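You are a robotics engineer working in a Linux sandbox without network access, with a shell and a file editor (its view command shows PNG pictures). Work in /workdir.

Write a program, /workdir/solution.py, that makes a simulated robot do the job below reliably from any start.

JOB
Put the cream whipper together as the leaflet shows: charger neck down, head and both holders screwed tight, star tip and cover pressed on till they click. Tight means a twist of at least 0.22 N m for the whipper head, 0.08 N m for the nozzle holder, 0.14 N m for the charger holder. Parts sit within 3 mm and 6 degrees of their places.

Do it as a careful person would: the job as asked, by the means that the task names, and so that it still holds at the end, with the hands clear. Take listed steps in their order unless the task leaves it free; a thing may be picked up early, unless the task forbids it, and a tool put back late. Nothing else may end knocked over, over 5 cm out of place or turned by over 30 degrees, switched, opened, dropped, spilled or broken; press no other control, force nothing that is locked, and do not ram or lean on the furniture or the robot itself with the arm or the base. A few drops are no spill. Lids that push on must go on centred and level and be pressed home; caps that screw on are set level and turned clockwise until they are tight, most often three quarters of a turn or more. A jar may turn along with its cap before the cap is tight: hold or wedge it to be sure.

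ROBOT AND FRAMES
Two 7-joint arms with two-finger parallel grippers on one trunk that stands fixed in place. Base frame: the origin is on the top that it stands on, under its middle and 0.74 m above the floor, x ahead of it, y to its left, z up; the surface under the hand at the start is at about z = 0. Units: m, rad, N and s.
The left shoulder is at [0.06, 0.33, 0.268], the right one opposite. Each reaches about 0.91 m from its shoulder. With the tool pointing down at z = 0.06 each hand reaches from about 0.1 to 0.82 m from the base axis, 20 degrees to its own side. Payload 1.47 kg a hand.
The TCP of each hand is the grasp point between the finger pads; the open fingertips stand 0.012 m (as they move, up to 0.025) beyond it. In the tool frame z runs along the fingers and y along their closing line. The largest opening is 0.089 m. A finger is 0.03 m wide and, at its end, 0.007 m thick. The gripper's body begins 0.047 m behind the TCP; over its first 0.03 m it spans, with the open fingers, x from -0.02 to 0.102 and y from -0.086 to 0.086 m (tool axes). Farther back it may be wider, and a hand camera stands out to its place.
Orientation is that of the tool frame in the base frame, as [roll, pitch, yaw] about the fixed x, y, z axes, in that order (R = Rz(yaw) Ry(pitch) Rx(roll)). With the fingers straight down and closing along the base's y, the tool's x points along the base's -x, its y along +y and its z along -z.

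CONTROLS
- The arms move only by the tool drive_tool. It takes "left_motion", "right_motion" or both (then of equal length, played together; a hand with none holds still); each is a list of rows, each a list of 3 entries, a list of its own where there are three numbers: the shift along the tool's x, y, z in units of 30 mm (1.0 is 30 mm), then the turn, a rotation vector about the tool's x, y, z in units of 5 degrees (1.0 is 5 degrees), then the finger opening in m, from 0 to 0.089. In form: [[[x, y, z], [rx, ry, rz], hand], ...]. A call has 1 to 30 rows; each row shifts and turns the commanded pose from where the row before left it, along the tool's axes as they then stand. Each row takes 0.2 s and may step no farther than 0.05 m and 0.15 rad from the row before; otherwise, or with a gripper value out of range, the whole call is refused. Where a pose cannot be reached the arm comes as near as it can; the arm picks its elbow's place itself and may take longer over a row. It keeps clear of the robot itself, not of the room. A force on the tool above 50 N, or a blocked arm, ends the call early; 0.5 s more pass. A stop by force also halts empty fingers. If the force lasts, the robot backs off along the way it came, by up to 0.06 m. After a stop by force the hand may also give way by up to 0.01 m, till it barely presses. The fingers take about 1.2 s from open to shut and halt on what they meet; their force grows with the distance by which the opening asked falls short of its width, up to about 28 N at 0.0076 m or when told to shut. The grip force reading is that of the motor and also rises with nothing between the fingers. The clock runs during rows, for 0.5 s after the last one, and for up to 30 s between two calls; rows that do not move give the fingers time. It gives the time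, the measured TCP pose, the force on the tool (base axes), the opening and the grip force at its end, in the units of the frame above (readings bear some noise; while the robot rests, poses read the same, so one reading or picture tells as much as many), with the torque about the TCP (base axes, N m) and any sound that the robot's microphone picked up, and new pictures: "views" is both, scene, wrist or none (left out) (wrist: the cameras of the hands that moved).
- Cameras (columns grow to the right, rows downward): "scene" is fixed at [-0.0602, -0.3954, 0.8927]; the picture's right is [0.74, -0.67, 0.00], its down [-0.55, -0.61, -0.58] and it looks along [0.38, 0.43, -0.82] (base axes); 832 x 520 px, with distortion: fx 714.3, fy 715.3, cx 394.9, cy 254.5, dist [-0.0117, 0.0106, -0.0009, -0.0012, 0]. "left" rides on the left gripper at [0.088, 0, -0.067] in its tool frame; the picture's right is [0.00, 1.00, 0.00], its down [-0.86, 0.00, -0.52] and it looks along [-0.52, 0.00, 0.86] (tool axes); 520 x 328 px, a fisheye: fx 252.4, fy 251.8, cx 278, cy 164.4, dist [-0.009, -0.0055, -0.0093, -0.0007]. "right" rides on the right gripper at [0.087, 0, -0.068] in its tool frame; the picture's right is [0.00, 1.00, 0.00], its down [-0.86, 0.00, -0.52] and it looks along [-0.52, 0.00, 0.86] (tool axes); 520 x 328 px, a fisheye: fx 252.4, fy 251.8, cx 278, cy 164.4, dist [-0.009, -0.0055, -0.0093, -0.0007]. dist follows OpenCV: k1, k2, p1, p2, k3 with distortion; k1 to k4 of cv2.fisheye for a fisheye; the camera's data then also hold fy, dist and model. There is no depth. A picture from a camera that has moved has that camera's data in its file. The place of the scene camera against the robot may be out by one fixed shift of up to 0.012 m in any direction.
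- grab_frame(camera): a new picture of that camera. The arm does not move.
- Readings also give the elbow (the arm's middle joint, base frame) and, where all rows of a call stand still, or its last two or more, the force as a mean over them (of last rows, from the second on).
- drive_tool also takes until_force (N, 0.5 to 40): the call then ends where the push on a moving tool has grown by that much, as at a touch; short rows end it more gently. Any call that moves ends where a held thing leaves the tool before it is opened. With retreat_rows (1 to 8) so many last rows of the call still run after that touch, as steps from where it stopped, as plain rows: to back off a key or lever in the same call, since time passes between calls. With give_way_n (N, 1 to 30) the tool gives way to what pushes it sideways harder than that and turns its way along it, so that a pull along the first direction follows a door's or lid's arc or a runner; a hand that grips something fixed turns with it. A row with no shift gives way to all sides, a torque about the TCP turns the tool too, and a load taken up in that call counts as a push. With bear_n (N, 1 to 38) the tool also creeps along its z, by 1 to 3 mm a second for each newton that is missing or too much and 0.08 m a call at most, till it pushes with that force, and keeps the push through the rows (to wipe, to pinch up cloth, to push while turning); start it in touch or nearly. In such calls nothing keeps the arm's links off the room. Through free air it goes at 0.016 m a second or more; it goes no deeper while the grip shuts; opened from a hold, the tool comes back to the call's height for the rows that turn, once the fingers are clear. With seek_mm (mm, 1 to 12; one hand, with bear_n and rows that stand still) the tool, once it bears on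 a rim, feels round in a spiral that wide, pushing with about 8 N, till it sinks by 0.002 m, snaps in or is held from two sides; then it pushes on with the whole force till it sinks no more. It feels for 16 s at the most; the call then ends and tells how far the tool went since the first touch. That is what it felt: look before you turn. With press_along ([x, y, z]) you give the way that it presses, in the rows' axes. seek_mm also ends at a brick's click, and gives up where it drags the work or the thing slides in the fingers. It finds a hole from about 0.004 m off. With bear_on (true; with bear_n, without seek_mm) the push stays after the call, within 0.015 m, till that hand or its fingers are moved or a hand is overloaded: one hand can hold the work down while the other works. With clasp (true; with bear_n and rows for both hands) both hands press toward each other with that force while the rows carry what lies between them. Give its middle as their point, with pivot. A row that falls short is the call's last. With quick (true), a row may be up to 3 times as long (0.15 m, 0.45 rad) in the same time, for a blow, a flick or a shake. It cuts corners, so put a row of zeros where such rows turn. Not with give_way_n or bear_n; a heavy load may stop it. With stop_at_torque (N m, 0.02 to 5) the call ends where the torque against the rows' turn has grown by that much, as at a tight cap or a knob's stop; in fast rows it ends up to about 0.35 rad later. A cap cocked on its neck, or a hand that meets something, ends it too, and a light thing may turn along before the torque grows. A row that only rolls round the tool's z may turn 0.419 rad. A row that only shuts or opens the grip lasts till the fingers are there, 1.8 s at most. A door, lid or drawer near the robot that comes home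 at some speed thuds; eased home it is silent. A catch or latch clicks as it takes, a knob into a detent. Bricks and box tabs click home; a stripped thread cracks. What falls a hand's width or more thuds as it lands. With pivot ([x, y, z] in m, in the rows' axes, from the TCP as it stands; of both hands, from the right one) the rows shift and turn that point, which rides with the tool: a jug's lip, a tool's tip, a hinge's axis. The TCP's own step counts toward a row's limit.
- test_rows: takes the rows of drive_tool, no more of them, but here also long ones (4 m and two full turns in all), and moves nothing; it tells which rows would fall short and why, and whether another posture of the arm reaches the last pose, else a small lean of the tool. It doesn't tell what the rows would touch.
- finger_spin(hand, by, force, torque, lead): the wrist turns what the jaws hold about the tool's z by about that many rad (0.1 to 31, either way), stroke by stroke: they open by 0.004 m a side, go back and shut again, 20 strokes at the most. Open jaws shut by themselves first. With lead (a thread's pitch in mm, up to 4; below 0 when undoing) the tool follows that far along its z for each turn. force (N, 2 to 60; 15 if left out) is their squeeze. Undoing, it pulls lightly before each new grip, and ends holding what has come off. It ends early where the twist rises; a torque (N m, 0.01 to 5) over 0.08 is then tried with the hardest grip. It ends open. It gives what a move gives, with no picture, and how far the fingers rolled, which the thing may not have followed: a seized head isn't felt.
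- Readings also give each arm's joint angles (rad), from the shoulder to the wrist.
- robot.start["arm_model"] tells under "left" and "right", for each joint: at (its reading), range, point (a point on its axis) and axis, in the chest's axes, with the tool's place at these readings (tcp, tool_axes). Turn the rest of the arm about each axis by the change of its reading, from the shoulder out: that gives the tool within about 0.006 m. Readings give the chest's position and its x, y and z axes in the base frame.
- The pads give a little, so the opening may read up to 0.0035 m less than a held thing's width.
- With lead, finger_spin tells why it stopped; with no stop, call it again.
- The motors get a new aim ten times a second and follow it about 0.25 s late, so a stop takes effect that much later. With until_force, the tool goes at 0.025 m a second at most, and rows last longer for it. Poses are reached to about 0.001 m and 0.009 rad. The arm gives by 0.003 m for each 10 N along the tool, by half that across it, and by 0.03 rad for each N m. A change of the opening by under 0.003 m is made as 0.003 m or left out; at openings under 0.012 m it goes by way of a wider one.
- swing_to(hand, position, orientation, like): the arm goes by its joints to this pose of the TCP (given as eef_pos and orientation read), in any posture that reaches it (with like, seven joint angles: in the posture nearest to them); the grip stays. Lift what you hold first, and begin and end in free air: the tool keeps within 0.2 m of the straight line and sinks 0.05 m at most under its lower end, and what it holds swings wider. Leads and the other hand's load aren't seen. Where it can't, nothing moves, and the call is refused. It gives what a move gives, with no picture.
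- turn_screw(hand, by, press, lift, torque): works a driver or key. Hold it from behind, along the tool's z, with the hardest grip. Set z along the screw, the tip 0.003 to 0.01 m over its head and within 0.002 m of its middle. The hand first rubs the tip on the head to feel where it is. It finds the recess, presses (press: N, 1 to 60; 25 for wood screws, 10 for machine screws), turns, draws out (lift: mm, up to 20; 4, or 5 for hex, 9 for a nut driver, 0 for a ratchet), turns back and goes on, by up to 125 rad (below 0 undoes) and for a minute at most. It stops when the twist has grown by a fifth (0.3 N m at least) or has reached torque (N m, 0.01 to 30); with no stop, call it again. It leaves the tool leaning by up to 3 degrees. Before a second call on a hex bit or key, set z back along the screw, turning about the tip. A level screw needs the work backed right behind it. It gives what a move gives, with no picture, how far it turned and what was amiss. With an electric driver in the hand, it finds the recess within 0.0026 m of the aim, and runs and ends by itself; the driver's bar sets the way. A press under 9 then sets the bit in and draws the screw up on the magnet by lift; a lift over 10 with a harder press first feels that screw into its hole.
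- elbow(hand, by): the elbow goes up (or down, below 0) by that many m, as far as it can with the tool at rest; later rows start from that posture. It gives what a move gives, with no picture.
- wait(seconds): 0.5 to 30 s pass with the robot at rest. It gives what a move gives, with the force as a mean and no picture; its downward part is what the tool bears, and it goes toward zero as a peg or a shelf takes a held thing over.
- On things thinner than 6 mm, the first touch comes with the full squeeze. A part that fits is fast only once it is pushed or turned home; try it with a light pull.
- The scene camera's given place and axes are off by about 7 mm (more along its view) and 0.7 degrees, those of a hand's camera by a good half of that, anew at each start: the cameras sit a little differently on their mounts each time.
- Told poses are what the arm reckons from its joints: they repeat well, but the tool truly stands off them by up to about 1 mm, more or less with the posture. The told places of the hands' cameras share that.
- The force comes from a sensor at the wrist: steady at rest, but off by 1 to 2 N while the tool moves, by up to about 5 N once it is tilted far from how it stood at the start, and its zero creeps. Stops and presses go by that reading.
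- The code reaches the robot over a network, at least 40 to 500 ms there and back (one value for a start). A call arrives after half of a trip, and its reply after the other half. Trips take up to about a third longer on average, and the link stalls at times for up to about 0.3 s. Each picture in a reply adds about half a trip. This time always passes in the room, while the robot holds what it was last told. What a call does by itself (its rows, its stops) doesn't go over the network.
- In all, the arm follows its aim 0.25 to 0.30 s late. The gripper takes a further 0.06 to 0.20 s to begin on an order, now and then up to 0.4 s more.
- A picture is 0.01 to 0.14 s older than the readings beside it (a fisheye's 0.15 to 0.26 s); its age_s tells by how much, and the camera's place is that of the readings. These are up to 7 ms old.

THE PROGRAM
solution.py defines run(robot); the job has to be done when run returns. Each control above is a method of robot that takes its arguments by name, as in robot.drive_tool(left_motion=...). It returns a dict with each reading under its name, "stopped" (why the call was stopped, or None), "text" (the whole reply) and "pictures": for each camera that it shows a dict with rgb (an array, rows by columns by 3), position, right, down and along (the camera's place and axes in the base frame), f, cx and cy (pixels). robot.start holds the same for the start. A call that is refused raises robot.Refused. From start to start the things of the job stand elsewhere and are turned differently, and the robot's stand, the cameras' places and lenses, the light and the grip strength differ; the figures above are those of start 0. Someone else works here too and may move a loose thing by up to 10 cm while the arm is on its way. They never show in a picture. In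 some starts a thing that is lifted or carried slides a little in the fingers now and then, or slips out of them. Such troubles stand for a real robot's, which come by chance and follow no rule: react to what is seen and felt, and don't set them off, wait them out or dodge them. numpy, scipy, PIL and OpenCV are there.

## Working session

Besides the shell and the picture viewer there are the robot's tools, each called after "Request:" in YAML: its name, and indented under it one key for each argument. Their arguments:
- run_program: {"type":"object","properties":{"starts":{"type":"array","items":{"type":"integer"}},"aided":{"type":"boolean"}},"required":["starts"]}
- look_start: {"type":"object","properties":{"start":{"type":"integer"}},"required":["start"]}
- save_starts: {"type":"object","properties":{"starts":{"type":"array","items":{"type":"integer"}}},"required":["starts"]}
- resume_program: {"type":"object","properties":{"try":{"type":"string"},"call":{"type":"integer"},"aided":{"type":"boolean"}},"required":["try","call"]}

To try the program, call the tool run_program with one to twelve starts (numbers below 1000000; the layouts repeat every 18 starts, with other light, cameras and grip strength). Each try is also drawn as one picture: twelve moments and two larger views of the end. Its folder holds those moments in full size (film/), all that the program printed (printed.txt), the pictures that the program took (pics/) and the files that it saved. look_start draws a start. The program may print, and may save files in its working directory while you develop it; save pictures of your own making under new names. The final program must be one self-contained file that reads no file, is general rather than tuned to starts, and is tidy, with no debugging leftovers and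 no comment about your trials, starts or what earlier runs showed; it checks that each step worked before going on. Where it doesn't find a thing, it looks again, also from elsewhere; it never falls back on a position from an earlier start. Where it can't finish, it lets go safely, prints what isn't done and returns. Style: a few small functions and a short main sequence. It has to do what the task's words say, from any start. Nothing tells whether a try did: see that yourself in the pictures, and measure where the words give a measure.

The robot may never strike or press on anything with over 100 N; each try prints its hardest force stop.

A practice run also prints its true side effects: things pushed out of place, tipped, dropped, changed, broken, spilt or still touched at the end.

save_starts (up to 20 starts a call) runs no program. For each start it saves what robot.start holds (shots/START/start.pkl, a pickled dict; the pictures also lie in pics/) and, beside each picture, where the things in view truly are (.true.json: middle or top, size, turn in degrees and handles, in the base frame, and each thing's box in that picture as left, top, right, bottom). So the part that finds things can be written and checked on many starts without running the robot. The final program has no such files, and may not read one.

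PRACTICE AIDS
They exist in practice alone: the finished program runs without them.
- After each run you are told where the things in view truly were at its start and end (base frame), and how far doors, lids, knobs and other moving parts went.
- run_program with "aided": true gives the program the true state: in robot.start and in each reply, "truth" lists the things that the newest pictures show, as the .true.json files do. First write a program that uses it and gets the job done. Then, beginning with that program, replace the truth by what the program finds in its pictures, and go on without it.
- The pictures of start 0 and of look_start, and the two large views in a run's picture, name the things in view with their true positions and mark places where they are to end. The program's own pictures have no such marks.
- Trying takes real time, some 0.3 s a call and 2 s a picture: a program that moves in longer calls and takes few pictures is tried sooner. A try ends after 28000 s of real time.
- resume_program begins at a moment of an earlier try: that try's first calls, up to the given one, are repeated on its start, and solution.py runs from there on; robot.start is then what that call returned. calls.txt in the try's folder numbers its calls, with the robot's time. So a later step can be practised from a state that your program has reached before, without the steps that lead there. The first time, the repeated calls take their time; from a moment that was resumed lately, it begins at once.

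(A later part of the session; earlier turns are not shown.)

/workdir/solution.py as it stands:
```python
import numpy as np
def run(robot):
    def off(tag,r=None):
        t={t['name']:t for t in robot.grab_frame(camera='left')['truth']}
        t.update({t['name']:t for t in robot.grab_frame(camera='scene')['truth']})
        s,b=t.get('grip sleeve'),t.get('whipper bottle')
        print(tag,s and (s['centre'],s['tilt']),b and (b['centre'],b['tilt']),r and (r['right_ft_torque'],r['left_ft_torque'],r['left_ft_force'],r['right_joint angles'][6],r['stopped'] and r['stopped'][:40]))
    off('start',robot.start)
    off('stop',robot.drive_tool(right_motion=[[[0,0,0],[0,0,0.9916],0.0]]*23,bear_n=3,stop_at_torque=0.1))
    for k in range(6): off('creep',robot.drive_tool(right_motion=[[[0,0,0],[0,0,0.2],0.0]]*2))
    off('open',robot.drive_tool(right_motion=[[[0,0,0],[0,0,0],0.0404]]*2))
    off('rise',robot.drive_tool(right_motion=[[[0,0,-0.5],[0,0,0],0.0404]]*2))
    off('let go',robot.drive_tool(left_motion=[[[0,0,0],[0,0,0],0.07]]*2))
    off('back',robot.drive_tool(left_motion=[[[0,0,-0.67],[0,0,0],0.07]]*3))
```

```bash
cd /workdir && sed -n 831,1150p whip.py
```

```text
    @property
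    def other(self):
        return next(arm for arm in self.cell.arms if arm is not self)

    @property
    def carried(self):
        return [self.load.at(self.pose @ self.load.pose)] if self.load else []

    @property
    def holding(self):
        return self.reading("opening") > self.opening + 2 * MM

    def obstacles(self):
        return [*self.cell.room, *self.cell.things, self.other.hand, self.other.body(self.other.posture), *self.other.carried]

    def outline(self):
        """Points on the hand and its load, in the tool's frame."""
        hand = gripper(round(self.reading("opening") / MM)).surface[::3]
        return np.vstack([hand, place(self.load.pose, self.load.surface[::3])]) if self.load else hand

    def call(self, control, **arguments):
        try:
            self.cell.state = getattr(self.cell.robot, control)(**arguments)
        except self.cell.robot.Refused as refusal:
            raise Refusal(f"the {self.side} arm refused: {refusal}")
        self.cell.clicked |= any(line.startswith("heard") and "snap" in line for line in self.cell.state["text"].splitlines())
        return self.cell.state["stopped"]

    def drive(self, rows, **options):
        """Play rows of (shift, turn) in the tool's axes; returns why they were stopped, if they were."""
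        rows = [[list(shift / 0.03), list(rotation / rad(5)), float(self.opening)] for shift, rotation in rows]
        return self.call("drive_tool", **{f"{self.side}_motion": rows}, **options)

    def line(self, goal, step=0.03, **options):
        """Move the tool straight to the goal; returns why it was stopped, if it was."""
        way = inv(self.pose) @ goal
        rotation = Rotation.from_matrix(way[:3, :3]).as_rotvec()
        count = int(max(min(norm(way[:3, 3]) / step, 29), norm(rotation) / 0.12)) + 1
        return self.drive([(way[:3, 3] @ turn(rotation * k / count) / count, rotation / count) for k in range(count)], **options)

    def grip(self, opening):
        opening = min(max(opening, 0), OPEN)
        if opening != self.opening:
            self.opening = opening
            self.drive([(0 * Z, 0 * Z)] * 2)

    def route(self, goal, effort):
        """Postures that lead to the goal posture through free air; none if there is no way."""
        ends, outline, things = np.array([self.posture, goal]), self.outline(), self.obstacles()

        def room(postures):
            """For each posture: the hand's height, its distance from things, that of the links, and that from barred postures."""
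            points = place(self.chain(postures)[0], outline)
            return np.c_[points[..., 2].min(1), clearance(points, things), self.leeway(postures, things), self.from_barred(postures)]

        def clear(postures):
            leaving = at_ends[0] - MM + 0.03 * norm(postures - ends[0], axis=1, keepdims=True)
            return (room(postures) >= np.minimum(least, leaving)).all(1)

        at_ends = room(ends)
        least = np.clip(at_ends.min(0) * [0.85, 0.7, 0.7, 0.7], 0, [CRUISE - 0.012, 0.02, 0.025, 0.3])
        free = functools.cache(lambda a, b: clear(spread(stops[a], stops[b], 0.04)).all())
        eased = [shifted(tool, up * Z - back * tool[:3, 2]) for up in (0, 0.04, 0.12) for back in (0, 0.05, 0.12)
                 for tool in self.chain(ends)[0]]
        hubs = [[swivel, -0.3, 0, 2.1, 0, 1.2, end[6]] for swivel in (-0.8, -0.2, 0.4, 1) for end in ends]
        stops, more = ends, np.vstack([self.solve(np.array(eased[2:]), np.tile(ends, (8, 1)), ease=0)[0], hubs])
        for _ in range(effort):
            stops = np.vstack([stops, more[clear(more)]])
            lengths = norm(stops[:, None] - stops, axis=2) + 0.1
            while (onward := csgraph.dijkstra(lengths, indices=1, return_predecessors=True)[1])[0] >= 0:
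                way = [0]
                while way[-1] != 1 and free(way[-1], onward[way[-1]]):
                    way.append(onward[way[-1]])
                if way[-1] == 1:
                    return stops[way]
                lengths[way[-1], onward[way[-1]]] = lengths[onward[way[-1]], way[-1]] = np.inf
            more = np.clip(RNG.normal(RNG.choice(stops, 30), 0.35), self.limits[0] + 0.15, self.limits[1] - 0.15)
        return []

    def swing(self, postures):
        """Travel through the postures, in stages so short that the arm keeps to the checked way. Returns whether it did."""
        for a, b in itertools.pairwise(postures):
            count = int(np.abs((b - a) * STRIDE).max()) + 1
            for stage in a + (b - a) * np.arange(1, count + 1)[:, None] / count:
                tool = self.chain(stage[None])[0][0]
                try:
                    stopped = self.call("swing_to", hand=self.side, position=list(tool[:3, 3]), orientation=angles_of(tool),
                                        like=list(stage))
                except Refusal:
                    self.barred.append(stage)
                    return False
                if stopped:
                    self.barred += [stage] * ("blocked" in stopped)
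                    raise Trouble(stopped)
        return True

    def go(self, goals, costs=0, within=0.015, onward=None):
        """Travel to the cheapest of the goals that is clear and in easy reach, as is its onward pose, and return its number."""
        costs, options = np.zeros(len(goals)) + costs, []
        order = np.argsort(costs)[:np.isfinite(costs).sum()]
        for batch in np.array_split(order, len(order) // 60 + 1):
            if len(options) > 5 and options[5][0] < costs[batch[0]] + 0.5:
                break
            batch = batch[clearance(place(goals[batch], self.outline()), self.obstacles()) > within]
            postures, strain = self.reach(goals[batch], self.obstacles(), onward if onward is None else onward[batch])
            totals = costs[batch] + 0.3 * strain + 0.1 * strain ** 2 + 0.05 * norm(postures - self.posture, axis=1)
            found, options = sorted([*options, *zip(totals, batch, postures)]), []
            for option in found:
                if np.isfinite(option[0]) and all(norm((option[2] - other[2]) * STRIDE) > 0.8 for other in options):
                    options.append(option)
        for effort in (1, 4):
            for _, number, posture in options[:6]:
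                if len(way := self.route(posture, effort)) and self.swing(way):
                    return number
        self.barred += [posture for _, _, posture in options[:6]]
        raise Trouble(f"the {self.side} arm finds no free way")

    def raised(self, tool):
        """The tool pose moved up till the hand and its load are above all that lies about."""
        points = place(tool, self.outline())
        lifts = (max(CRUISE - points[:, 2].min(), 0) + np.arange(0, 0.13, 0.01))[:, None] * Z
        return shifted(tool, lifts[clearance(points + lifts[:, None], [TABLE, *self.cell.parts.values()], 0.015).argmax()])

    def rise(self):
        """Lift the hand clear of what lies about, unless the other hand is above it."""
        for _ in range(3):
            goal = self.raised(self.pose)
            way = place(self.pose, self.outline()) + spread(0 * Z, (goal - self.pose)[:3, 3], 0.01)[:, None]
            if norm(goal - self.pose) < 5 * MM or clearance(way, [self.other.hand]).min() < 4 * MM or not self.line(goal):
                return

    def park(self, first=True):
        """Go out of the way; after the other arm, if that one bars the way."""
        if norm(self.home - self.pose) > 0.05:
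            self.rise()
            try:
                self.go(self.home[None])
            except Trouble:
                if not first:
                    raise
                self.other.park(first=False)
                self.park(first=False)

    def look(self, offset=0):
        self.call("wait", seconds=0.5)
        picture = self.cell.robot.grab_frame(camera=self.side)["pictures"][self.side]
        return View(picture, self.camera, self.hand, self.other.hand, offset)

    def viewpoints(self, target, *options):
        """Tool poses that show the target, for all choices of (bearing, angle of height, distance, roll, aim)."""
        choices = grid(*options).reshape(-1, 5)
        bearing, height, distance, roll, aim = choices.T[..., None]
        axes = turn(bearing * Z) @ turn(-height * Y) @ np.array([-Y, Z, -X]).T @ turn(roll * Z) @ turn(-aim * X)
        back = heading(bearing[:, 0]) * np.cos(height) + Z * np.sin(height)
        return frame(target + distance * back, axes) @ inv(self.camera.mount), choices


# ---------------------------------------------------------------- keeping track of things

SEEN = 0.3
PATIENCE = 4500
# Where a hand looks from in a survey: x, outward y and height of the tool in m, and its yaw and tilt in degrees.
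SURVEY = [(0.36, 0.06, 0.26, 0, 0), (0.36, 0.24, 0.26, 10, -20), (0.34, 0.2, 0.24, 80, 0), (0.36, 0.36, 0.26, 100, -25),
          (0.33, 0.26, 0.26, 160, 0), (0.36, 0.06, 0.26, 190, -15), (0.24, 0.14, 0.26, 270, 10), (0.34, 0.32, 0.26, 290, 0)]


class Cell:
    """The robot and what is known of the things about it. `seats` holds the parts that are on the whipper, in its frame."""

    def __init__(self, robot):
        self.robot, self.state, self.clicked, self.free_thread = robot, robot.start, False, 0
        self.room, self.furniture = [TABLE, TRUNK, WALLS.at(mm(430, -120)), UNSEEN], []
        self.parts, self.seats = {}, {}
        self.arms = [Arm(self, side) for side in ("left", "right")]

    @property
    def things(self):
        return [*self.furniture, *self.parts.values()]

    @property
    def whipper(self):
        return self.parts["bottle"]

    @property
    def loaded_arm(self):
        return next((arm for arm in self.arms if arm.load), None)

    def attempts(self, count):
        """Numbers for so many attempts at something; just two once the job has gone on for very long."""
        return itertools.takewhile(lambda number: number < 2 or self.state["time"] < PATIENCE, range(count))

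    def piece(self, name):
        return PARTS[name].at(self.whipper.pose @ self.seats[name])

    def model(self, name):
        if name != "bottle" or not self.seats:
            return PARTS[name]
        return Thing("whipper", BOTTLE.solids + [(solid, seat @ at) for piece, seat in self.seats.items()
                                                 for solid, at in PARTS[piece].solids])

    def mount(self, name, seat):
        """Count the part as a piece of the whipper, or no longer so if there is no seat."""
        self.parts.pop(name, None)
        self.seats = {piece: pose for piece, pose in {**self.seats, name: seat}.items() if pose is not None}
        self.parts["bottle"] = self.model("bottle").at(self.whipper.pose)

    def face(self, pose):
        """Give the whipper the heading of that pose of its head."""
        self.whipper.pose = frame(self.whipper.pose[:3, 3], axes_from(Z, pose[:3, 0]))

    def scene(self, name):
        return Scene(self.furniture, [part for other, part in self.parts.items() if other != name])

    def nearest_arm(self, point):
        return min(self.arms, key=lambda arm: norm(arm.points[0] - point) + 9 * bool(arm.load))

    def park(self):
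        for arm in sorted(self.arms, key=lambda arm: -arm.pose[2, 3]):
            arm.park()


def survey(cell, again=False):
    """Look over the whole table and find what is missing; from other places when it is done again."""
    views = []
    for arm in cell.arms:
        if not arm.load:
            arm.other.park()
            arm.rise()
            arm.grip(OPEN)
            for x, y, z, yaw, tilt in SURVEY + again * RNG.uniform(-1, 1, (len(SURVEY), 5)) * [0.03, 0.05, 0.02, 30, 8]:
                axes = turn(arm.outward * rad(yaw) * Z) @ turn(-rad(tilt) * Y) @ DOWN
                with contextlib.suppress(Trouble):
                    arm.go(frame([(x, arm.outward * y, z + up) for up in (0, 0.05, 0.1)], axes), np.arange(3))
                    views.append(arm.look())
    if not cell.furniture:
        cell.furniture = find_furniture(views)
        front = cell.furniture[2].pose
        cell.room = [TABLE, TRUNK, WALLS.at(frame(front[:3, 3] * [1, 1, 0], axes_from(Z, front[:3, 0])))]
    known = {*cell.parts, *cell.seats, *[arm.load.name for arm in cell.arms if arm.load]}
    for name in [name for name in COLOURS if name in PARTS and name not in known]:
        note(cell, name, *search(views, cell.model(name), cell.scene(name)), SEEN - 0.05)


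def note(cell, name, score, part, least=SEEN):
    if score > least:
        cell.parts[name] = settled(part, cell.scene(name)) if name == "bottle" else part


def apart(angles, other):
    return np.abs((angles - other + np.pi) % (2 * np.pi) - np.pi)


def bearing(vector):
    return np.arctan2(vector[..., 1], vector[..., 0])


def look_round(cell, part):
    """Close pictures of a part from three sides; a lying one is seen from both its ends."""
    target = part.centre + 0.04 * Z * (part.name == "whipper")
    arm, height = cell.nearest_arm(target), rad(58 if target[2] < 0.08 else 34)
    arm.other.park()
    arm.rise()
    arm.grip(OPEN)
    goals, choices = arm.viewpoints(target, rad(np.arange(0, 360, 20)), height + rad([0, 12, -12]), [0.19, 0.23], [0], [0, 0.3])
    costs = 2 * np.abs(choices[:, 1] - height) + 8 * choices[:, 2] + 0.5 * choices[:, 4]
    costs += 20 * np.maximum(CRUISE + 0.015 - goals[:, 2, 3], 0) + 0.8 * np.abs(np.cross(heading(choices[:, 0]), part.axis)[:, 2])
    views = []
    for _ in range(3):
        chosen = arm.go(goals, costs)
        costs = costs + np.maximum(rad(100) - apart(choices[:, 0], choices[chosen, 0]), 0)
        views.append(arm.look())
    return views


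def review(cell, views, name):
    """Fit a part and its neighbours to close pictures of it. What has moved is sought; the part is lost if it is not found."""
    target = cell.parts.pop(name)
    note(cell, name, *best_fit(views, [target], cell.scene(name)))
    if name not in cell.parts:
        note(cell, name, *search(views, target, cell.scene(name)))
    for other, part in list(cell.parts.items()):
        if other != name and norm((part.centre - target.centre)[:2]) < 0.15 and len(nearest_views(views, part)) > 1:
            result = refined(views, part, cell.scene(other))
            if result[0] > SEEN - 0.08:
                note(cell, other, *result, SEEN + 0.1)
            else:
                note(cell, other, *search(views, part, cell.scene(other)), SEEN + 0.1)


def locate(cell, name):
    """Make sure where a part is, looking for it all over the table if need be. Returns close pictures of it."""
    for _ in cell.attempts(4):
        if name not in cell.parts:
            survey(cell, again=True)
        if part := cell.parts.get(name):
            review(cell, views := look_round(cell, part), name)
            if name in cell.parts and norm(cell.parts[name].centre - part.centre) < 0.025:
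                return views
    raise Trouble(f"the {name} is not to be found")


def watch(arm, target):
    """Bring the other hand's camera to where it sees the target and the load from another side than this hand's does."""
    own = bearing((arm.pose @ arm.camera.mount)[:3, 3] - target)
    goals, choices = arm.other.viewpoints(target, own + rad(np.r_[-150:-44:15, 45:151:15]), rad([12, 24, 36]), [0.15, 0.18, 0.22],
                                          rad([0, 90, -90, 180]), [-0.3, 0, 0.15])
    eyes = (goals @ arm.other.camera.mount)[:, :3, 3]
    ray = target + (eyes - target)[:, None] * np.linspace(0.12, 0.9, 25)[:, None]
    blocked = np.maximum(6 * MM - clearance(ray, [arm.hand, *arm.cell.things]), 0)
    load = place(arm.carried[0].pose, arm.load.surface[::len(arm.load.surface) // 20])[:, None]
    covered = clearance(load + (eyes[:, None, None] - load) * np.linspace(0.02, 0.3, 10)[:, None], [arm.hand], MM) < 0
    costs = 0.6 * np.abs(apart(choices[:, 0], own) - rad(100)) + np.abs(choices[:, 1] - rad(20)) + 10 * choices[:, 2]
    costs += 0.5 * np.abs(choices[:, 4]) + 0.3 * apart(choices[:, 0], bearing(arm.other.points[0] - target))
    arm.other.grip(OPEN)
    arm.other.go(goals, costs + 200 * blocked + covered.mean(1), 0.022)


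def sight(cell, views, thing, others=()):
    """Set a thing's place right, just before a hand goes for it."""
```

```bash
cd /workdir && sed -n 1151,1425p whip.py
```

```text
    others = [other for other in (*cell.things, *others) if other is not thing]
    if fit(views, {thing: NUDGE}, others, reaches=(8, 4, 2))[0] < SEEN - 0.08:
        raise Trouble(f"the {thing.name} is not where it was")


# ---------------------------------------------------------------- taking parts and putting them down

def bands(name):
    """Where the jaws can close on a part: (opening, offset of their middle from its axis, from height, to height)."""
    if name == "sleeve":
        return np.array([(7.3, 26.2, 0, 45), (7.3, -26.2, 0, 45)]) * MM
    return [(a[0] + b[0], 0, a[1], b[1]) for a, b in PARTS[name].solids[0][0].sides if abs(a[0] - b[0]) < MM and b[1] - a[1] > 4 * MM]


@functools.cache
def holds(name):
    """Ways to hold a part: (cost, lean from its axis, width in mm, tool pose in its frame).

    The soft sleeve is pinched by its wall. The gasket creeps toward the fingertips, so it is taken deep.
    The camera should be on the upper side, from where it also sees the place that the part goes to.
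    """
    found = []
    for width, offset, low, high in bands(name):
        lean, aside, height = grid(rad(np.arange(-150, 151, 15)), np.arange(-9, 10, 3) * MM,
                                   np.arange(low - 9 * MM, high + 12 * MM, 2 * MM)).reshape(-1, 3).T
        tips = frame(np.c_[aside, 0 * aside + offset, height], turn(lean[:, None] * Y) @ DOWN)
        line = place(inv(tips), spread(low * Z, high * Z, MM))
        touch = (np.abs(line[..., 0]) < 13.5 * MM) & (-38 * MM < line[..., 2]) & (line[..., 2] < -0.4 * MM)
        length = touch.sum(1)
        off_middle = np.abs((line[..., 0] * touch).sum(1)) / np.maximum(length, 1)
        cost = (0.25 * np.abs(lean) + 0.8 * (1 - np.minimum(length / 17, 1)) + 8 * off_middle
                + 15 * np.abs(aside + 0.006 * np.sin(lean)) + (60 if name == "gasket" else -2) * height
                + 0.2 * np.maximum(-np.sin(lean), 0))
        tools = tips @ frame(-fingertip(width) * Z)
        found += [(cost[k], abs(lean[k]), width / MM, tools[k]) for k in np.flatnonzero(length >= min(7, touch.shape[1] - 1))]
    return found


def holds_to_fit(name):
    """The holds by which a part goes onto the whipper. The gasket stays round when the fingers' corners pinch its wall."""
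    if name == "gasket":
        return [(0, rad(30), 7, mm(2, side * 18.4, 2, turn(-rad(30) * Y) @ DOWN) @ frame([-0.015, 0, -fingertip(0.006)]) @ roll)
                for side in (1, -1) for roll in SPINS[::12]]
    return [hold for hold in holds(name) if (name != "head" or hold[1] == 0) and (name != "star tip" or hold[2] > 19)]


def end_holds(name):
    """Ways to hold a lying part from end to end, square to it or a little askew."""
    solid, found = PARTS[name].solids[0][0], []
    for tilt, skew in grid(rad([0, 8, -8]), rad([0, 12, -12, 24, -24])).reshape(-1, 2):
        axes = np.array([-Y, Z, -X]).T @ turn([tilt, 0, skew])
        low, high = np.percentile(solid.surface @ axes[:, 1], [0, 100]) + [-MM, MM]
        for aside, deep in grid(np.arange(-12, 13, 4) * MM, np.arange(2 * MM, solid.radius, 2 * MM)).reshape(-1, 2):
            middle = solid.height / 2 * Z @ axes
            tool = frame(axes @ [middle[0] + aside, (low + high) / 2, middle[2] + deep - fingertip(high - low)], axes)
            found.append((0.8 + 30 * (abs(aside) - deep) + 2 * abs(skew) + abs(tilt), np.pi / 2, (high - low) / MM - 2, tool))
    return found


def room_for(tools, width, spare, things, within=0.012):
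    """How much room the hand has at these poses, shut and opened by `spare` mm, and on its way up from them."""
    room = np.full(len(tools), within)
    for opening, lift in [(0, 0), (spare, 0), (spare, 0.015), (spare, 0.04), (spare, 0.075)]:
        free = room > 0
        if free.any():
            points = place(shifted(tools[free], lift * Z), gripper(round(width + opening)).surface[::2])
            room[free] = np.minimum(room[free], clearance(points, things, within))
    return room


def squared(part):
    """The pose of a turned part, turned about its axis so that its y is level."""
    return frame(part.pose[:3, 3], axes_from(part.axis, Z + 0.01 * X)) if len(part.solids) == 1 else part.pose


def grasps(cell, part, holds, goals):
    """Grasps with room both where the part is and at some of its goals: (cost, tool pose, width, opening, goals' tools)."""
    ground = [TABLE, *cell.furniture[:2]]
    near = [thing for thing in (*cell.room, *cell.things) if thing is not part and thing not in ground]
    tilt = np.arccos(np.clip(part.axis[2], -1, 1))
    ranked = [(cost + 0.5 * (lean - tilt) ** 2, *rest) for cost, lean, *rest in holds]
    for cost, width, hold in sorted(ranked, key=lambda hold: hold[0]):
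        tools = squared(part) @ SPINS @ hold
        tools = tools[(tools[:, 2, 2] < -0.4) & (np.abs(tools[:, 2, 1]) < 0.33)]
        tools = tools[clearance(place(tools, gripper(round(width)).surface[:230]), ground) > 0.8 * MM]
        tools = tools[clearance(place(tools, gripper(round(width + 3)).surface), [part]) > 0.9 * MM]
        if len(tools):
            at_goal = room_for(goals @ hold, width, 7, ground + near, 3 * MM)
            ends = (goals @ hold)[at_goal > max(MM, 0.7 * at_goal.max())]
            for spare, haste in [(16, 0), (8, 0.15)] * bool(len(ends)):
                low, room = room_for(tools, width, spare, ground, 3 * MM), room_for(tools, width, spare, near)
                costs = cost + haste + 40 * (0.012 - room) + 100 * (6 * MM - low - at_goal.max()) + 2 * np.abs(tools[:, 2, 1])
                yield cost, [(costs[k], tools[k], width, width + spare, ends)
                             for k in np.flatnonzero((low > 1.3 * MM) & (room > 2 * MM))]


def plan_grasp(cell, part, holds, goals):
    """The best (arm, tool pose, width, opening) to take the part and bring it to one of the goals, or None."""
    options = []
    for least, more in itertools.chain(grasps(cell, part, holds, goals), [(np.inf, [])]):
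        options = sorted(options + more, key=lambda option: option[0])
        while options and (options[0][0] < least + 0.1 or len(options) > 150):
            batch, options = options[:16], options[16:]
            costs, tools = map(np.array, list(zip(*batch))[:2])
            strains = np.array([arm.descent(tools, CRUISE, batch[0][3]) for arm in cell.arms])
            totals = costs + 0.15 * np.where(strains < 4, strains, np.inf)
            for side, k in zip(*np.unravel_index(np.argsort(totals, None)[:6], totals.shape)):
                if np.isfinite(totals[side, k]) and cell.arms[side].descent(batch[k][4], 0.03, batch[k][3]).min() < 2.5:
                    return cell.arms[side], *batch[k][1:4]
    return None


def descend(arm, tool, what):
    stopped = arm.line(tool, until_force=5) and arm.line(tool, until_force=5)
    if norm((arm.pose - tool)[:3, 3]) > 3 * MM:
        arm.barred += [] if stopped else [arm.posture]
        raise Trouble(f"the hand did not get to the {what}")


def reach_for(arm, part, tool, opening):
    """Bring the open hand to the tool pose, with a last look at the part on the way."""
    hold = inv(part.pose) @ tool
    arm.other.park()
    arm.rise()
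    arm.grip(opening * MM)
    arm.go(arm.raised(tool)[None], 0, 3 * MM, tool[None])
    over = place(part.pose, part.surface)[:, 2].max() + 0.012 - place(tool, gripper(round(opening)).surface)[:, 2].min()
    arm.line(shifted(tool, over * Z))
    sight(arm.cell, [arm.look()], part)
    arm.line(shifted(part.pose @ hold, over * Z))
    descend(arm, part.pose @ hold, part.name)
    return hold


def pick(part, arm, tool, width, opening):
    hold = reach_for(arm, part, tool, opening)
    if part.name == "gasket":
        arm.line(shifted(arm.pose, -3 * MM * Z), step=MM, until_force=2)
    arm.grip(0)
    if not arm.holding or not -7 < arm.reading("opening") / MM - width < 4:
        arm.grip(opening * MM)
        raise Trouble(f"the fingers did not close well on the {part.name}")
    arm.load, arm.grasped, arm.chances = arm.cell.parts.pop(part.name).at(inv(hold)), inv(hold), 2
    arm.line(shifted(arm.pose, 0.012 * Z), step=0.004)
    arm.rise()
    if not arm.holding:
        arm.load, arm.cell.parts[part.name] = None, part
        raise Trouble(f"the {part.name} slipped out of the fingers")
    return arm


def release(arm):
    part, arm.load = arm.carried[0], None
    arm.grip(arm.reading("opening") + 8 * MM)
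    arm.cell.parts[part.name] = part
    arm.rise()


def free_spots(cell, part):
    """Level places with room all round, the handiest first."""
    scene, spots = cell.scene(part.name), grid(np.arange(0.2, 0.47, 0.015), np.arange(-0.42, 0.43, 0.015), [0]).reshape(-1, 1, 3)
    disc = np.vstack([Lathe.ring(radius, 0, 0.01) for radius in np.arange(0.002, 0.07, 0.009)])
    floors = scene.ground(spots + disc * (part.size + 0.012) / 0.065)
    spots = (spots + floors[:, :1, None] * Z)[np.ptp(floors, axis=1) == 0]
    others = [*cell.room[1:], scene.leaflet, *scene.others]
    room = np.min([thing.gap(spots[:, 0] + 0.02 * Z, 0.1) for thing in others], 0)
    free = clearance(spots + disc * 0.8 + 3 * MM * Z, scene.boards, MM) > 0
    costs = norm(spots[:, 0] - part.centre * [1, 1, 0], axis=1) + 3 * (0.1 - room) + 0.1 * ~free
    return spots[np.argsort(costs), 0][room[np.argsort(costs)] > part.size + 0.015]


def put_down(arm):
    """Set the load down on a free spot, as far as the hold allows standing if it is squat and lying if it is slim."""
    cell, part, width = arm.cell, arm.carried[0], arm.reading("opening") / MM
    ways = np.array([way.pose @ spin for way in lies(part) for spin in SPINS])
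    ways = ways[((ways @ inv(arm.load.pose))[:, 2, 2] < -0.4) & (np.abs((ways @ inv(arm.load.pose))[:, 2, 1]) < 0.33)]
    unsafe = 4 * np.abs(ways[:, 2, 2] - (part.name in SQUAT))
    for spot in free_spots(cell, part)[:40:8]:
        tools = shifted(ways, spot) @ inv(arm.load.pose)
        low, high = [room_for(shifted(tools, lift * MM * Z), width, 8, [*cell.room, *cell.things], 3 * MM) > MM for lift in (2, 10)]
        with contextlib.suppress(Trouble):
            costs = np.where(high, unsafe + tools[:, 2, 2] + 3 * ~low, np.inf)
            tool = tools[arm.go(shifted(tools, CRUISE * Z), costs, 5 * MM, tools)]
            arm.line(shifted(tool, 0.025 * Z))
            arm.line(shifted(tool, -3 * MM * Z), step=2 * MM, until_force=3)
            return release(arm)
    raise Trouble(f"there is no place to put the {part.name} down")


def shift_aside(cell, part):
    """Move a part that lies badly to a free spot, if possible by a hold that lets it be turned to a safer way of resting."""
    spots, rising = frame(free_spots(cell, part)[:1] + 3 * MM * Z), round(part.axis[2])
    for wanted in dict.fromkeys([rising + (rising < (part.name in SQUAT)), rising]):
        way = min(lies(part), key=lambda way: abs(way.axis[2] - wanted))
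        goals = np.vstack([spots @ SPINS @ way.pose @ roll for roll in SPINS[::12]])
        if plan := plan_grasp(cell, part, holds(part.name) + end_holds(part.name), goals):
            return put_down(pick(part, *plan))
    raise Trouble(f"the {part.name} cannot be grasped where it lies")


def touch_lightly(arm, width):
    """Close the fingers a little farther each time, till they just touch."""
    for short in np.arange(0.6, 4, 0.5):
        arm.grip((width + 4.2) * MM)
        arm.grip((width - short) * MM)
        if arm.reading("gripper_force") > 0.7:
            return


def unpeg(cell, gasket):
    """Lift the gasket off its peg from outside, so lightly that it stays round, and carry it low to a free spot."""
    plan = plan_grasp(cell, gasket, holds("gasket"), shifted(gasket.pose, 0.05 * Z) @ SPINS)
    if not plan:
        raise Trouble("the gasket cannot be grasped where it lies")
    arm, tool, width, opening = plan
    lifted, others = shifted(tool, 0.024 * Z), [thing for thing in (*cell.room, *cell.things) if thing is not gasket]
    points = place(lifted, gripper(round(opening)).surface[::2])
    for spot in free_spots(cell, gasket):
        way = (spot - gasket.centre) * [1, 1, 0]
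        end = shifted(lifted, way + (spot[2] + MM - points[:, 2].min()) * Z)
        if (norm(way) > 0.06 and clearance(points + spread(0 * Z, way, 0.01)[:, None], others).min() > 5 * MM
                and room_for(shifted(end, 3 * MM * Z)[None], width, 16, others[1:])[0] > 0.5 * MM and arm.descent(end[None], 0.03, opening)[0] < 3):
            reach_for(arm, gasket, tool, opening)
            touch_lightly(arm, width)
            arm.line(shifted(arm.pose, 0.024 * Z), step=0.004)
            arm.line(shifted(lifted, way), step=0.008)
            arm.line(end, step=0.004, until_force=5)
            arm.grip(opening * MM)
            gasket.pose = frame(spot)
            return arm.rise()
    raise Trouble("there is no place to put the gasket down")


def fetch(cell, name, goals):
    """Take a part so that it can go to one of the goals, shifting it first if it lies badly. Returns the arm that has it."""
    for _ in cell.attempts(6):
        locate(cell, name)
        part = cell.parts[name]
        if plan := plan_grasp(cell, part, holds_to_fit(name), goals):
            return pick(part, *plan)
        (unpeg if name == "gasket" else shift_aside)(cell, part)
    raise Trouble(f"the {name} cannot be taken the right way")


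# ---------------------------------------------------------------- the steps

# In the whipper's frame, in mm: the part's axis, the height where it is let go and that of its seat.
# Then the twist that makes it tight, whether it clicks home, the opening of the fingers that press it,
# and the tilt that the pressing or screwing sets right.
Step = collections.namedtuple("Step", "name x rest seat twist clicks opening tilt", defaults=(0, False, 0, 0.21))
STEPS = [Step("sleeve", 0, 88, 11.7, opening=53.5),
         Step("measuring tube", 0, 82.6, 82.6),
         Step("gasket", 0, 132, 120, opening=36, tilt=0.42),
         Step("head", 0, 113, 107, twist=0.22, tilt=0.31),
         Step("piston", NOZZLE_PORT, 140, 140),
         Step("nozzle holder", NOZZLE_PORT, 160, 154, twist=0.08, tilt=0.31),
         Step("charger", CHARGER_PORT, 140, 140),
         Step("charger holder", CHARGER_PORT, 153, 147, twist=0.14, tilt=0.31),
         Step("star tip", NOZZLE_PORT, 190.4, 184, clicks=True),
         Step("cover", NOZZLE_PORT, 197.5, 196, clicks=True)]
# How parts may come to rest askew: above the height where they are let go, in mm, and their tilt.
ASKEW = {"sleeve": [], "measuring tube": [], "head": [], "gasket": [(-6, 0.28)], "star tip": [(2, 0.17), (2, 0.4), (1, 0.6)]}
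FREE_THREAD = rad(870)


def proud(cell, step):
    """By how many mm the part stands above its seat."""
    return cell.seats[step.name][2, 3] / MM - step.seat


def inspect(cell, step, views):
    """See whether the part sits on the whipper, and how high. If it is askew it counts as loose, if unseen as lost."""
    believed = cell.parts.get(step.name)
    cell.mount(step.name, None)
    whipper, slack = cell.whipper, FREE * [0.2, 0.2, 0.3, 0.15, 0.15, 0.3]
```

```bash
cd /workdir && cp whip.py solution.py && cp whip.py whip_v1.py
```

```text
(no output)
```

Request:
run_program:
  starts: [1001,1002,1003,1004,1005,1006,1007,1008,1009,1010]
  aided: false

```text
start 1001: the program ran to its end; ended at 1584 s after 909 calls; force stops 0; side effects: none; picture: runs/052_start1001/film.png
truly, at the start (base frame, m): whipper bottle middle [0.329, -0.098, 0.059], turned -96.0 degrees; grip sleeve middle [0.336, 0.048, 0.032], turned -63.0 degrees; measuring tube middle [0.326, 0.151, 0.034], turned 85.0 degrees; gasket middle [0.42, 0.18, 0.022], turned 90.0 degrees; valve piston middle [0.342, -0.241, 0.028], turned -11.0 degrees; cream charger middle [0.442, -0.142, 0.009], turned 178.0 degrees; whipper head middle [0.514, 0.223, 0.033], turned -134.0 degrees; nozzle holder middle [0.465, -0.337, 0.02], turned 144.0 degrees; charger holder middle [0.356, -0.28, 0.024], turned 3.0 degrees; star tip middle [0.307, -0.256, 0.017], turned 83.0 degrees; tip cover middle [0.341, -0.331, 0.019], turned -174.0 degrees; drying board middle [0.365, 0.13, 0.012], turned -90.0 degrees; drying board middle [0.339, -0.27, 0.019], turned -93.0 degrees; leaflet middle [0.62, -0.087, 0.133], turned -89.0 degrees
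truly, at the end (base frame, m): whipper bottle middle [0.326, -0.098, 0.059], turned -96.0 degrees; grip sleeve middle [0.327, -0.098, 0.034], turned -61.0 degrees; whipper head middle [0.323, -0.107, 0.135], turned 159.0 degrees; nozzle holder middle [0.343, -0.104, 0.173], turned -67.0 degrees; charger holder middle [0.313, -0.093, 0.182], turned 122.0 degrees; star tip middle [0.343, -0.104, 0.202], turned -128.0 degrees; tip cover middle [0.343, -0.104, 0.211], turned -56.0 degrees; drying board middle [0.339, -0.27, 0.019], turned -93.0 degrees
The whipper is put together.

start 1002: the program ran to its end; ended at 1823 s after 1137 calls; force stops 0; side effects: none; picture: runs/052_start1002/film.png
truly, at the start (base frame, m): whipper bottle middle [0.271, -0.025, 0.059], turned -99.0 degrees; grip sleeve middle [0.295, 0.172, 0.032], turned -80.0 degrees; measuring tube middle [0.497, 0.256, 0.019], turned 90.0 degrees; gasket middle [0.368, 0.246, 0.022], turned 91.0 degrees; valve piston middle [0.428, -0.257, 0.028], turned 2.0 degrees; cream charger middle [0.181, -0.153, 0.042], turned 134.0 degrees; whipper head middle [0.404, 0.084, 0.035], turned 79.0 degrees; nozzle holder middle [0.174, -0.263, 0.021], turned 166.0 degrees; charger holder middle [0.404, -0.156, 0.024], turned 108.0 degrees; star tip middle [0.368, -0.291, 0.008], turned -86.0 degrees; tip cover middle [0.276, -0.318, 0.01], turned -107.0 degrees; drying board middle [0.298, -0.188, 0.019], turned -84.0 degrees; leaflet middle [0.568, -0.011, 0.133], turned -89.0 degrees; drying board middle [0.314, 0.195, 0.012], turned -89.0 degrees
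truly, at the end (base frame, m): whipper bottle middle [0.275, -0.027, 0.059], turned -96.0 degrees; grip sleeve middle [0.275, -0.027, 0.034], turned -78.0 degrees; whipper head middle [0.271, -0.036, 0.135], turned 160.0 degrees; nozzle holder middle [0.291, -0.033, 0.173], turned 34.0 degrees; charger holder middle [0.261, -0.022, 0.182], turned -29.0 degrees; star tip middle [0.291, -0.033, 0.202], turned -122.0 degrees; tip cover middle [0.291, -0.033, 0.211], turned -101.0 degrees
Trouble with the measuring tube: stopped (left hand): the held thing left the tool; the commanded pose is now the measured one.
Trouble with the measuring tube: the measuring tube slipped out of the fingers.
The whipper is put together.

start 1003: the program ran to its end; ended at 2067 s after 1049 calls; force stops 0; side effects: none; picture: runs/052_start1003/film.png
truly, at the start (base frame, m): whipper bottle middle [0.268, -0.051, 0.059], turned -93.0 degrees; grip sleeve middle [0.379, 0.149, 0.032], turned -99.0 degrees; measuring tube middle [0.172, 0.259, 0.034], turned -125.0 degrees; gasket middle [0.349, 0.239, 0.022], turned 87.0 degrees; valve piston middle [0.351, -0.297, 0.028], turned 75.0 degrees; cream charger middle [0.388, -0.229, 0.042], turned -50.0 degrees; whipper head middle [0.438, 0.279, 0.035], turned -177.0 degrees; nozzle holder middle [0.396, -0.294, 0.021], turned 112.0 degrees; charger holder middle [0.232, -0.254, 0.024], turned 169.0 degrees; star tip middle [0.157, -0.253, 0.008], turned -162.0 degrees; tip cover middle [0.263, -0.177, 0.019], turned -2.0 degrees; leaflet middle [0.578, -0.029, 0.133], turned -90.0 degrees; drying board middle [0.313, -0.214, 0.019], turned -84.0 degrees; drying board middle [0.291, 0.191, 0.012],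 turned -93.0 degrees
truly, at the end (base frame, m): whipper bottle middle [0.271, -0.052, 0.059], turned -91.0 degrees; grip sleeve middle [0.271, -0.052, 0.034], turned -128.0 degrees; whipper head middle [0.27, -0.062, 0.135], turned 174.0 degrees; nozzle holder middle [0.288, -0.054, 0.173], turned -30.0 degrees; charger holder middle [0.256, -0.05, 0.182], turned 3.0 degrees; star tip middle [0.288, -0.054, 0.202], turned 93.0 degrees; tip cover middle [0.288, -0.054, 0.211], turned 54.0 degrees
The whipper is put together.

start 1004: the program ran to its end; ended at 1773 s after 1013 calls; force stops 1, the hardest at 50 N; side effects: none; picture: runs/052_start1004/film.png
truly, at the start (base frame, m): whipper bottle middle [0.332, -0.131, 0.059], turned -103.0 degrees; grip sleeve middle [0.249, 0.029, 0.032], turned -155.0 degrees; measuring tube middle [0.268, 0.17, 0.034], turned -143.0 degrees; gasket middle [0.418, 0.136, 0.022], turned 89.0 degrees; valve piston middle [0.44, -0.235, 0.028], turned 125.0 degrees; cream charger middle [0.389, -0.208, 0.033], turned 3.0 degrees; whipper head middle [0.463, 0.055, 0.038], turned 4.0 degrees; nozzle holder middle [0.27, -0.304, 0.021], turned -117.0 degrees; charger holder middle [0.466, -0.308, 0.024], turned 28.0 degrees; star tip middle [0.543, -0.348, 0.008], turned 178.0 degrees; tip cover middle [0.506, -0.197, 0.015], turned 64.0 degrees; drying board middle [0.363, 0.087, 0.012], turned -91.0 degrees; drying board middle [0.365, -0.32, 0.019], turned -90.0 degrees; leaflet middle [0.632, -0.108, 0.133], turned -90.0 degrees
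truly, at the end (base frame, m): whipper bottle middle [0.339, -0.135, 0.059], turned -132.0 degrees; grip sleeve middle [0.338, -0.135, 0.034], turned -169.0 degrees; whipper head middle [0.349, -0.138, 0.135], turned -107.0 degrees; nozzle holder middle [0.344, -0.119, 0.173], turned 14.0 degrees; charger holder middle [0.335, -0.149, 0.182], turned -56.0 degrees; star tip middle [0.344, -0.119, 0.202], turned 130.0 degrees; tip cover middle [0.344, -0.119, 0.211], turned 175.0 degrees; drying board middle [0.365, -0.32, 0.019], turned -90.0 degrees
Trouble with the gasket: the gasket has not gone home.
The whipper is put together.

start 1005: the program ran to its end; ended at 2267 s after 1185 calls; force stops 0; side effects: none; picture: runs/052_start1005/film.png
truly, at the start (base frame, m): whipper bottle middle [0.206, 0.007, 0.059], turned -60.0 degrees; grip sleeve middle [0.118, 0.206, 0.029], turned -83.0 degrees; measuring tube middle [0.286, 0.364, 0.019], turned 156.0 degrees; gasket middle [0.32, 0.28, 0.022], turned 90.0 degrees; valve piston middle [0.267, -0.251, 0.028], turned -109.0 degrees; cream charger middle [0.306, -0.086, 0.042], turned 116.0 degrees; whipper head middle [0.376, 0.195, 0.038], turned 161.0 degrees; nozzle holder middle [0.339, -0.201, 0.02], turned 5.0 degrees; charger holder middle [0.133, -0.091, 0.024], turned -3.0 degrees; star tip middle [0.157, -0.245, 0.017], turned 168.0 degrees; tip cover middle [0.372, -0.163, 0.019], turned -25.0 degrees; leaflet middle [0.53, 0.03, 0.133], turned -90.0 degrees; drying board middle [0.265, 0.23, 0.012], turned -90.0 degrees; drying board middle [0.265, -0.17, 0.019], turned -90.0 degrees
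truly, at the end (base frame, m): whipper bottle middle [0.203, 0.008, 0.059], turned -65.0 degrees; grip sleeve middle [0.204, 0.008, 0.034], turned -70.0 degrees; whipper head middle [0.201, -0.002, 0.135], turned 169.0 degrees; nozzle holder middle [0.221, 0.005, 0.173], turned -28.0 degrees; charger holder middle [0.189, 0.011, 0.182], turned 16.0 degrees; star tip middle [0.221, 0.005, 0.202], turned -106.0 degrees; tip cover middle [0.221, 0.005, 0.211], turned 9.0 degrees
Trouble with the gasket: the gasket slipped out of the fingers.
Trouble with the star tip: the star tip cannot be lined up.
Trouble with the star tip: the star tip cannot be lined up.
Trouble with the star tip: the star tip cannot be lined up.
Trouble with the star tip: the star tip cannot be lined up.
The whipper is put together.

start 1006: the program ran to its end; ended at 1663 s after 859 calls; force stops 0; side effects: none; picture: runs/052_start1006/film.png
truly, at the start (base frame, m): whipper bottle middle [0.226, -0.05, 0.059], turned -88.0 degrees; grip sleeve middle [0.16, 0.119, 0.032], turned 140.0 degrees; measuring tube middle [0.157, 0.268, 0.034], turned -74.0 degrees; gasket middle [0.328, 0.205, 0.022], turned 84.0 degrees; valve piston middle [0.372, -0.182, 0.028], turned -98.0 degrees; cream charger middle [0.4, -0.314, 0.042], turned -39.0 degrees; whipper head middle [0.374, 0.084, 0.038], turned -20.0 degrees; nozzle holder middle [0.244, -0.196, 0.021], turned -14.0 degrees; charger holder middle [0.281, -0.082, 0.015], turned 98.0 degrees; star tip middle [0.321, -0.265, 0.017], turned 81.0 degrees; tip cover middle [0.403, -0.214, 0.019], turned -71.0 degrees; leaflet middle [0.53, -0.02, 0.133], turned -90.0 degrees; drying board middle [0.268, 0.161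, 0.012], turned -96.0 degrees; drying board middle [0.271, -0.225, 0.019], turned -86.0 degrees
truly, at the end (base frame, m): whipper bottle middle [0.225, -0.049, 0.059], turned -90.0 degrees; grip sleeve middle [0.225, -0.049, 0.034], turned 126.0 degrees; valve piston middle [0.242, -0.046, 0.159], turned -75.0 degrees; cream charger middle [0.4, -0.313, 0.042], turned -39.0 degrees; whipper head middle [0.226, -0.059, 0.135], turned -172.0 degrees; charger holder middle [0.286, -0.087, 0.015], turned 104.0 degrees; star tip middle [0.321, -0.265, 0.017], turned 81.0 degrees; tip cover middle [0.417, -0.22, 0.01], turned 8.0 degrees
Trouble with the nozzle holder: stopped (left hand): the held thing left the tool; the commanded pose is now the measured one.
Trouble with the nozzle holder: the fingers did not close well on the nozzle holder.
Trouble with the nozzle holder: the fingers did not close well on the nozzle holder.
Trouble with the nozzle holder: the fingers did not close well on the nozzle holder.
Trouble with the nozzle holder: the fingers did not close well on the nozzle holder.
Trouble with the nozzle holder: the fingers did not close well on the nozzle holder.
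Trouble with the nozzle holder: the fingers did not close well on the nozzle holder.
Trouble with the nozzle holder: the fingers did not close well on the nozzle holder.
Stopped, since the nozzle holder could not be fitted. Not fitted: nozzle holder, charger, charger holder, star tip, cover.

start 1007: the program ran to its end; ended at 1474 s after 981 calls; force stops 0; side effects: none; picture: runs/052_start1007/film.png
truly, at the start (base frame, m): whipper bottle middle [0.326, 0.061, 0.059], turned -82.0 degrees; grip sleeve middle [0.346, 0.184, 0.032], turned -94.0 degrees; measuring tube middle [0.247, 0.265, 0.034], turned -149.0 degrees; gasket middle [0.425, 0.29, 0.022], turned 93.0 degrees; valve piston middle [0.439, -0.16, 0.028], turned -25.0 degrees; cream charger middle [0.222, -0.259, 0.033], turned 120.0 degrees; whipper head middle [0.454, 0.133, 0.036], turned -8.0 degrees; nozzle holder middle [0.41, -0.03, 0.011], turned 112.0 degrees; charger holder middle [0.43, -0.281, 0.022], turned -145.0 degrees; star tip middle [0.311, -0.282, 0.013], turned 9.0 degrees; tip cover middle [0.378, -0.252, 0.019], turned 64.0 degrees; drying board middle [0.365, -0.17, 0.019], turned -90.0 degrees; leaflet middle [0.63, 0.03, 0.133], turned -90.0 degrees; drying board middle [0.372, 0.237, 0.012], turned -87.0 degrees
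truly, at the end (base frame, m): whipper bottle middle [0.325, 0.061, 0.059], turned -79.0 degrees; grip sleeve middle [0.325, 0.06, 0.034], turned -105.0 degrees; whipper head middle [0.319, 0.053, 0.135], turned 145.0 degrees; nozzle holder middle [0.339, 0.051, 0.173], turned 178.0 degrees; charger holder middle [0.313, 0.069, 0.182], turned -52.0 degrees; star tip middle [0.339, 0.051, 0.202], turned -131.0 degrees; tip cover middle [0.339, 0.051, 0.211], turned -44.0 degrees
The whipper is put together.

start 1008: the program ran to its end; ended at 1778 s after 1092 calls; force stops 0; side effects: none; picture: runs/052_start1008/film.png
truly, at the start (base frame, m): whipper bottle middle [0.305, -0.066, 0.059], turned -94.0 degrees; grip sleeve middle [0.246, 0.06, 0.032], turned 81.0 degrees; measuring tube middle [0.369, 0.275, 0.019], turned 159.0 degrees; gasket middle [0.42, 0.18, 0.022], turned 90.0 degrees; valve piston middle [0.225, -0.195, 0.028], turned 81.0 degrees; cream charger middle [0.449, -0.16, 0.033], turned -91.0 degrees; whipper head middle [0.411, 0.026, 0.038], turned -158.0 degrees; nozzle holder middle [0.484, -0.302, 0.021], turned 72.0 degrees; charger holder middle [0.24, -0.263, 0.024], turned -20.0 degrees; star tip middle [0.519, -0.246, 0.008], turned 33.0 degrees; tip cover middle [0.396, -0.278, 0.019], turned 141.0 degrees; drying board middle [0.358, -0.274, 0.019], turned -89.0 degrees; drying board middle [0.365, 0.13, 0.012], turned -90.0 degrees; leaflet middle [0.63, -0.07, 0.133], turned -90.0 degrees
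truly, at the end (base frame, m): whipper bottle middle [0.309, -0.065, 0.059], turned -96.0 degrees; grip sleeve middle [0.308, -0.065, 0.034], turned 87.0 degrees; whipper head middle [0.307, -0.075, 0.135], turned 170.0 degrees; nozzle holder middle [0.326, -0.068, 0.173], turned -49.0 degrees; charger holder middle [0.294, -0.063, 0.182], turned 36.0 degrees; star tip middle [0.326, -0.068, 0.202], turned 68.0 degrees; tip cover middle [0.326, -0.068, 0.211], turned 1.0 degrees; drying board middle [0.358, -0.274, 0.019], turned -89.0 degrees
Trouble with the gasket: the gasket has not gone home.
Trouble with the gasket: the gasket has not gone home.
Trouble with the star tip: the fingers did not close well on the star tip.
The whipper is put together.

start 1009: the program ran to its end; ended at 1565 s after 1090 calls; force stops 0; side effects: none; picture: runs/052_start1009/film.png
truly, at the start (base frame, m): whipper bottle middle [0.321, 0.056, 0.059], turned -78.0 degrees; grip sleeve middle [0.474, 0.204, 0.032], turned -178.0 degrees; measuring tube middle [0.224, 0.198, 0.034], turned 117.0 degrees; gasket middle [0.42, 0.294, 0.022], turned 85.0 degrees; valve piston middle [0.235, -0.183, 0.028], turned -86.0 degrees; cream charger middle [0.234, -0.277, 0.033], turned 122.0 degrees; whipper head middle [0.376, 0.217, 0.038], turned 98.0 degrees; nozzle holder middle [0.474, -0.107, 0.021], turned 138.0 degrees; charger holder middle [0.301, -0.212, 0.024], turned -171.0 degrees; star tip middle [0.403, -0.074, 0.017], turned -108.0 degrees; tip cover middle [0.465, -0.249, 0.019], turned -97.0 degrees; leaflet middle [0.63, 0.03, 0.133], turned -90.0 degrees; drying board middle [0.361, 0.248, 0.012], turned -95.0 degrees; drying board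 middle [0.347, -0.159, 0.019], turned -89.0 degrees
truly, at the end (base frame, m): whipper bottle middle [0.321, 0.06, 0.059], turned -76.0 degrees; grip sleeve middle [0.321, 0.06, 0.034], turned 156.0 degrees; whipper head middle [0.315, 0.051, 0.135], turned 144.0 degrees; nozzle holder middle [0.335, 0.05, 0.173], turned -44.0 degrees; charger holder middle [0.309, 0.068, 0.182], turned -3.0 degrees; star tip middle [0.335, 0.05, 0.202], turned -127.0 degrees; tip cover middle [0.335, 0.05, 0.211], turned -145.0 degrees
Trouble with the cover: stopped (right hand): the held thing left the tool; the commanded pose is now the measured one.
The whipper is put together.

start 1010: the program ran to its end; ended at 1843 s after 1064 calls; force stops 0; side effects: none; picture: runs/052_start1010/film.png
truly, at the start (base frame, m): whipper bottle middle [0.335, 0.017, 0.059], turned -76.0 degrees; grip sleeve middle [0.311, 0.251, 0.032], turned 163.0 degrees; measuring tube middle [0.184, 0.082, 0.019], turned 127.0 degrees; gasket middle [0.407, 0.236, 0.022], turned 96.0 degrees; valve piston middle [0.292, -0.27, 0.028], turned -35.0 degrees; cream charger middle [0.345, -0.213, 0.042], turned -139.0 degrees; whipper head middle [0.396, 0.129, 0.038], turned -128.0 degrees; nozzle holder middle [0.474, -0.146, 0.021], turned -140.0 degrees; charger holder middle [0.395, -0.283, 0.024], turned 131.0 degrees; star tip middle [0.428, -0.203, 0.017], turned 163.0 degrees; tip cover middle [0.294, -0.169, 0.019], turned 96.0 degrees; drying board middle [0.355, -0.215, 0.019], turned -103.0 degrees; drying board middle [0.357, 0.181, 0.012], turned -84.0 degrees; leaflet middle [0.63, -0.02, 0.133], turned -90.0 degrees
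truly, at the end (base frame, m): whipper bottle middle [0.335, 0.016, 0.059], turned -76.0 degrees; grip sleeve middle [0.335, 0.016, 0.034], turned 143.0 degrees; whipper head middle [0.329, 0.008, 0.135], turned 143.0 degrees; nozzle holder middle [0.349, 0.006, 0.173], turned 158.0 degrees; charger holder middle [0.323, 0.025, 0.182], turned -48.0 degrees; star tip middle [0.349, 0.006, 0.202], turned -128.0 degrees; tip cover middle [0.349, 0.006, 0.211], turned -33.0 degrees
Trouble with the star tip: the star tip does not sit right.
The whipper is put together.
```

```bash
cd /workdir && ls runs/052_start1006 runs/052_start1006/film && ls runs/052_start1006/pics | tail -40 && grep -n -i "left the tool" runs/052_start1006/calls.txt | cut -c1-200; sed -n 1,3p runs/052_start1006/calls.txt | cut -c1-200
```

```text
runs/052_start1006:
calls.txt
film
film.png
pics
printed.txt
solution.py

runs/052_start1006/film:
00_0s.png
01_51s.png
02_118s.png
03_183s.png
04_255s.png
05_391s.png
06_544s.png
07_788s.png
08_922s.png
09_1154s.png
10_1374s.png
11_1663s.png
799_right.json
799_right.png
804_right.json
804_right.png
808_right.json
808_right.png
813_right.json
813_right.png
816_right.json
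816_right.png
824_left.json
824_left.png
839_right.json
839_right.png
842_right.json
842_right.png
847_right.json
847_right.png
850_right.json
850_right.png
855_right.json
855_right.png
858_right.json
858_right.png
868_left.json
868_left.png
882_right.json
882_right.png
885_right.json
885_right.png
890_right.json
890_right.png
893_right.json
893_right.png
898_right.json
898_right.png
901_right.json
901_right.png
912_left.json
912_left.png
1 1.6 s swing_to
2 3.1 s swing_to
3 4.5 s swing_to
```

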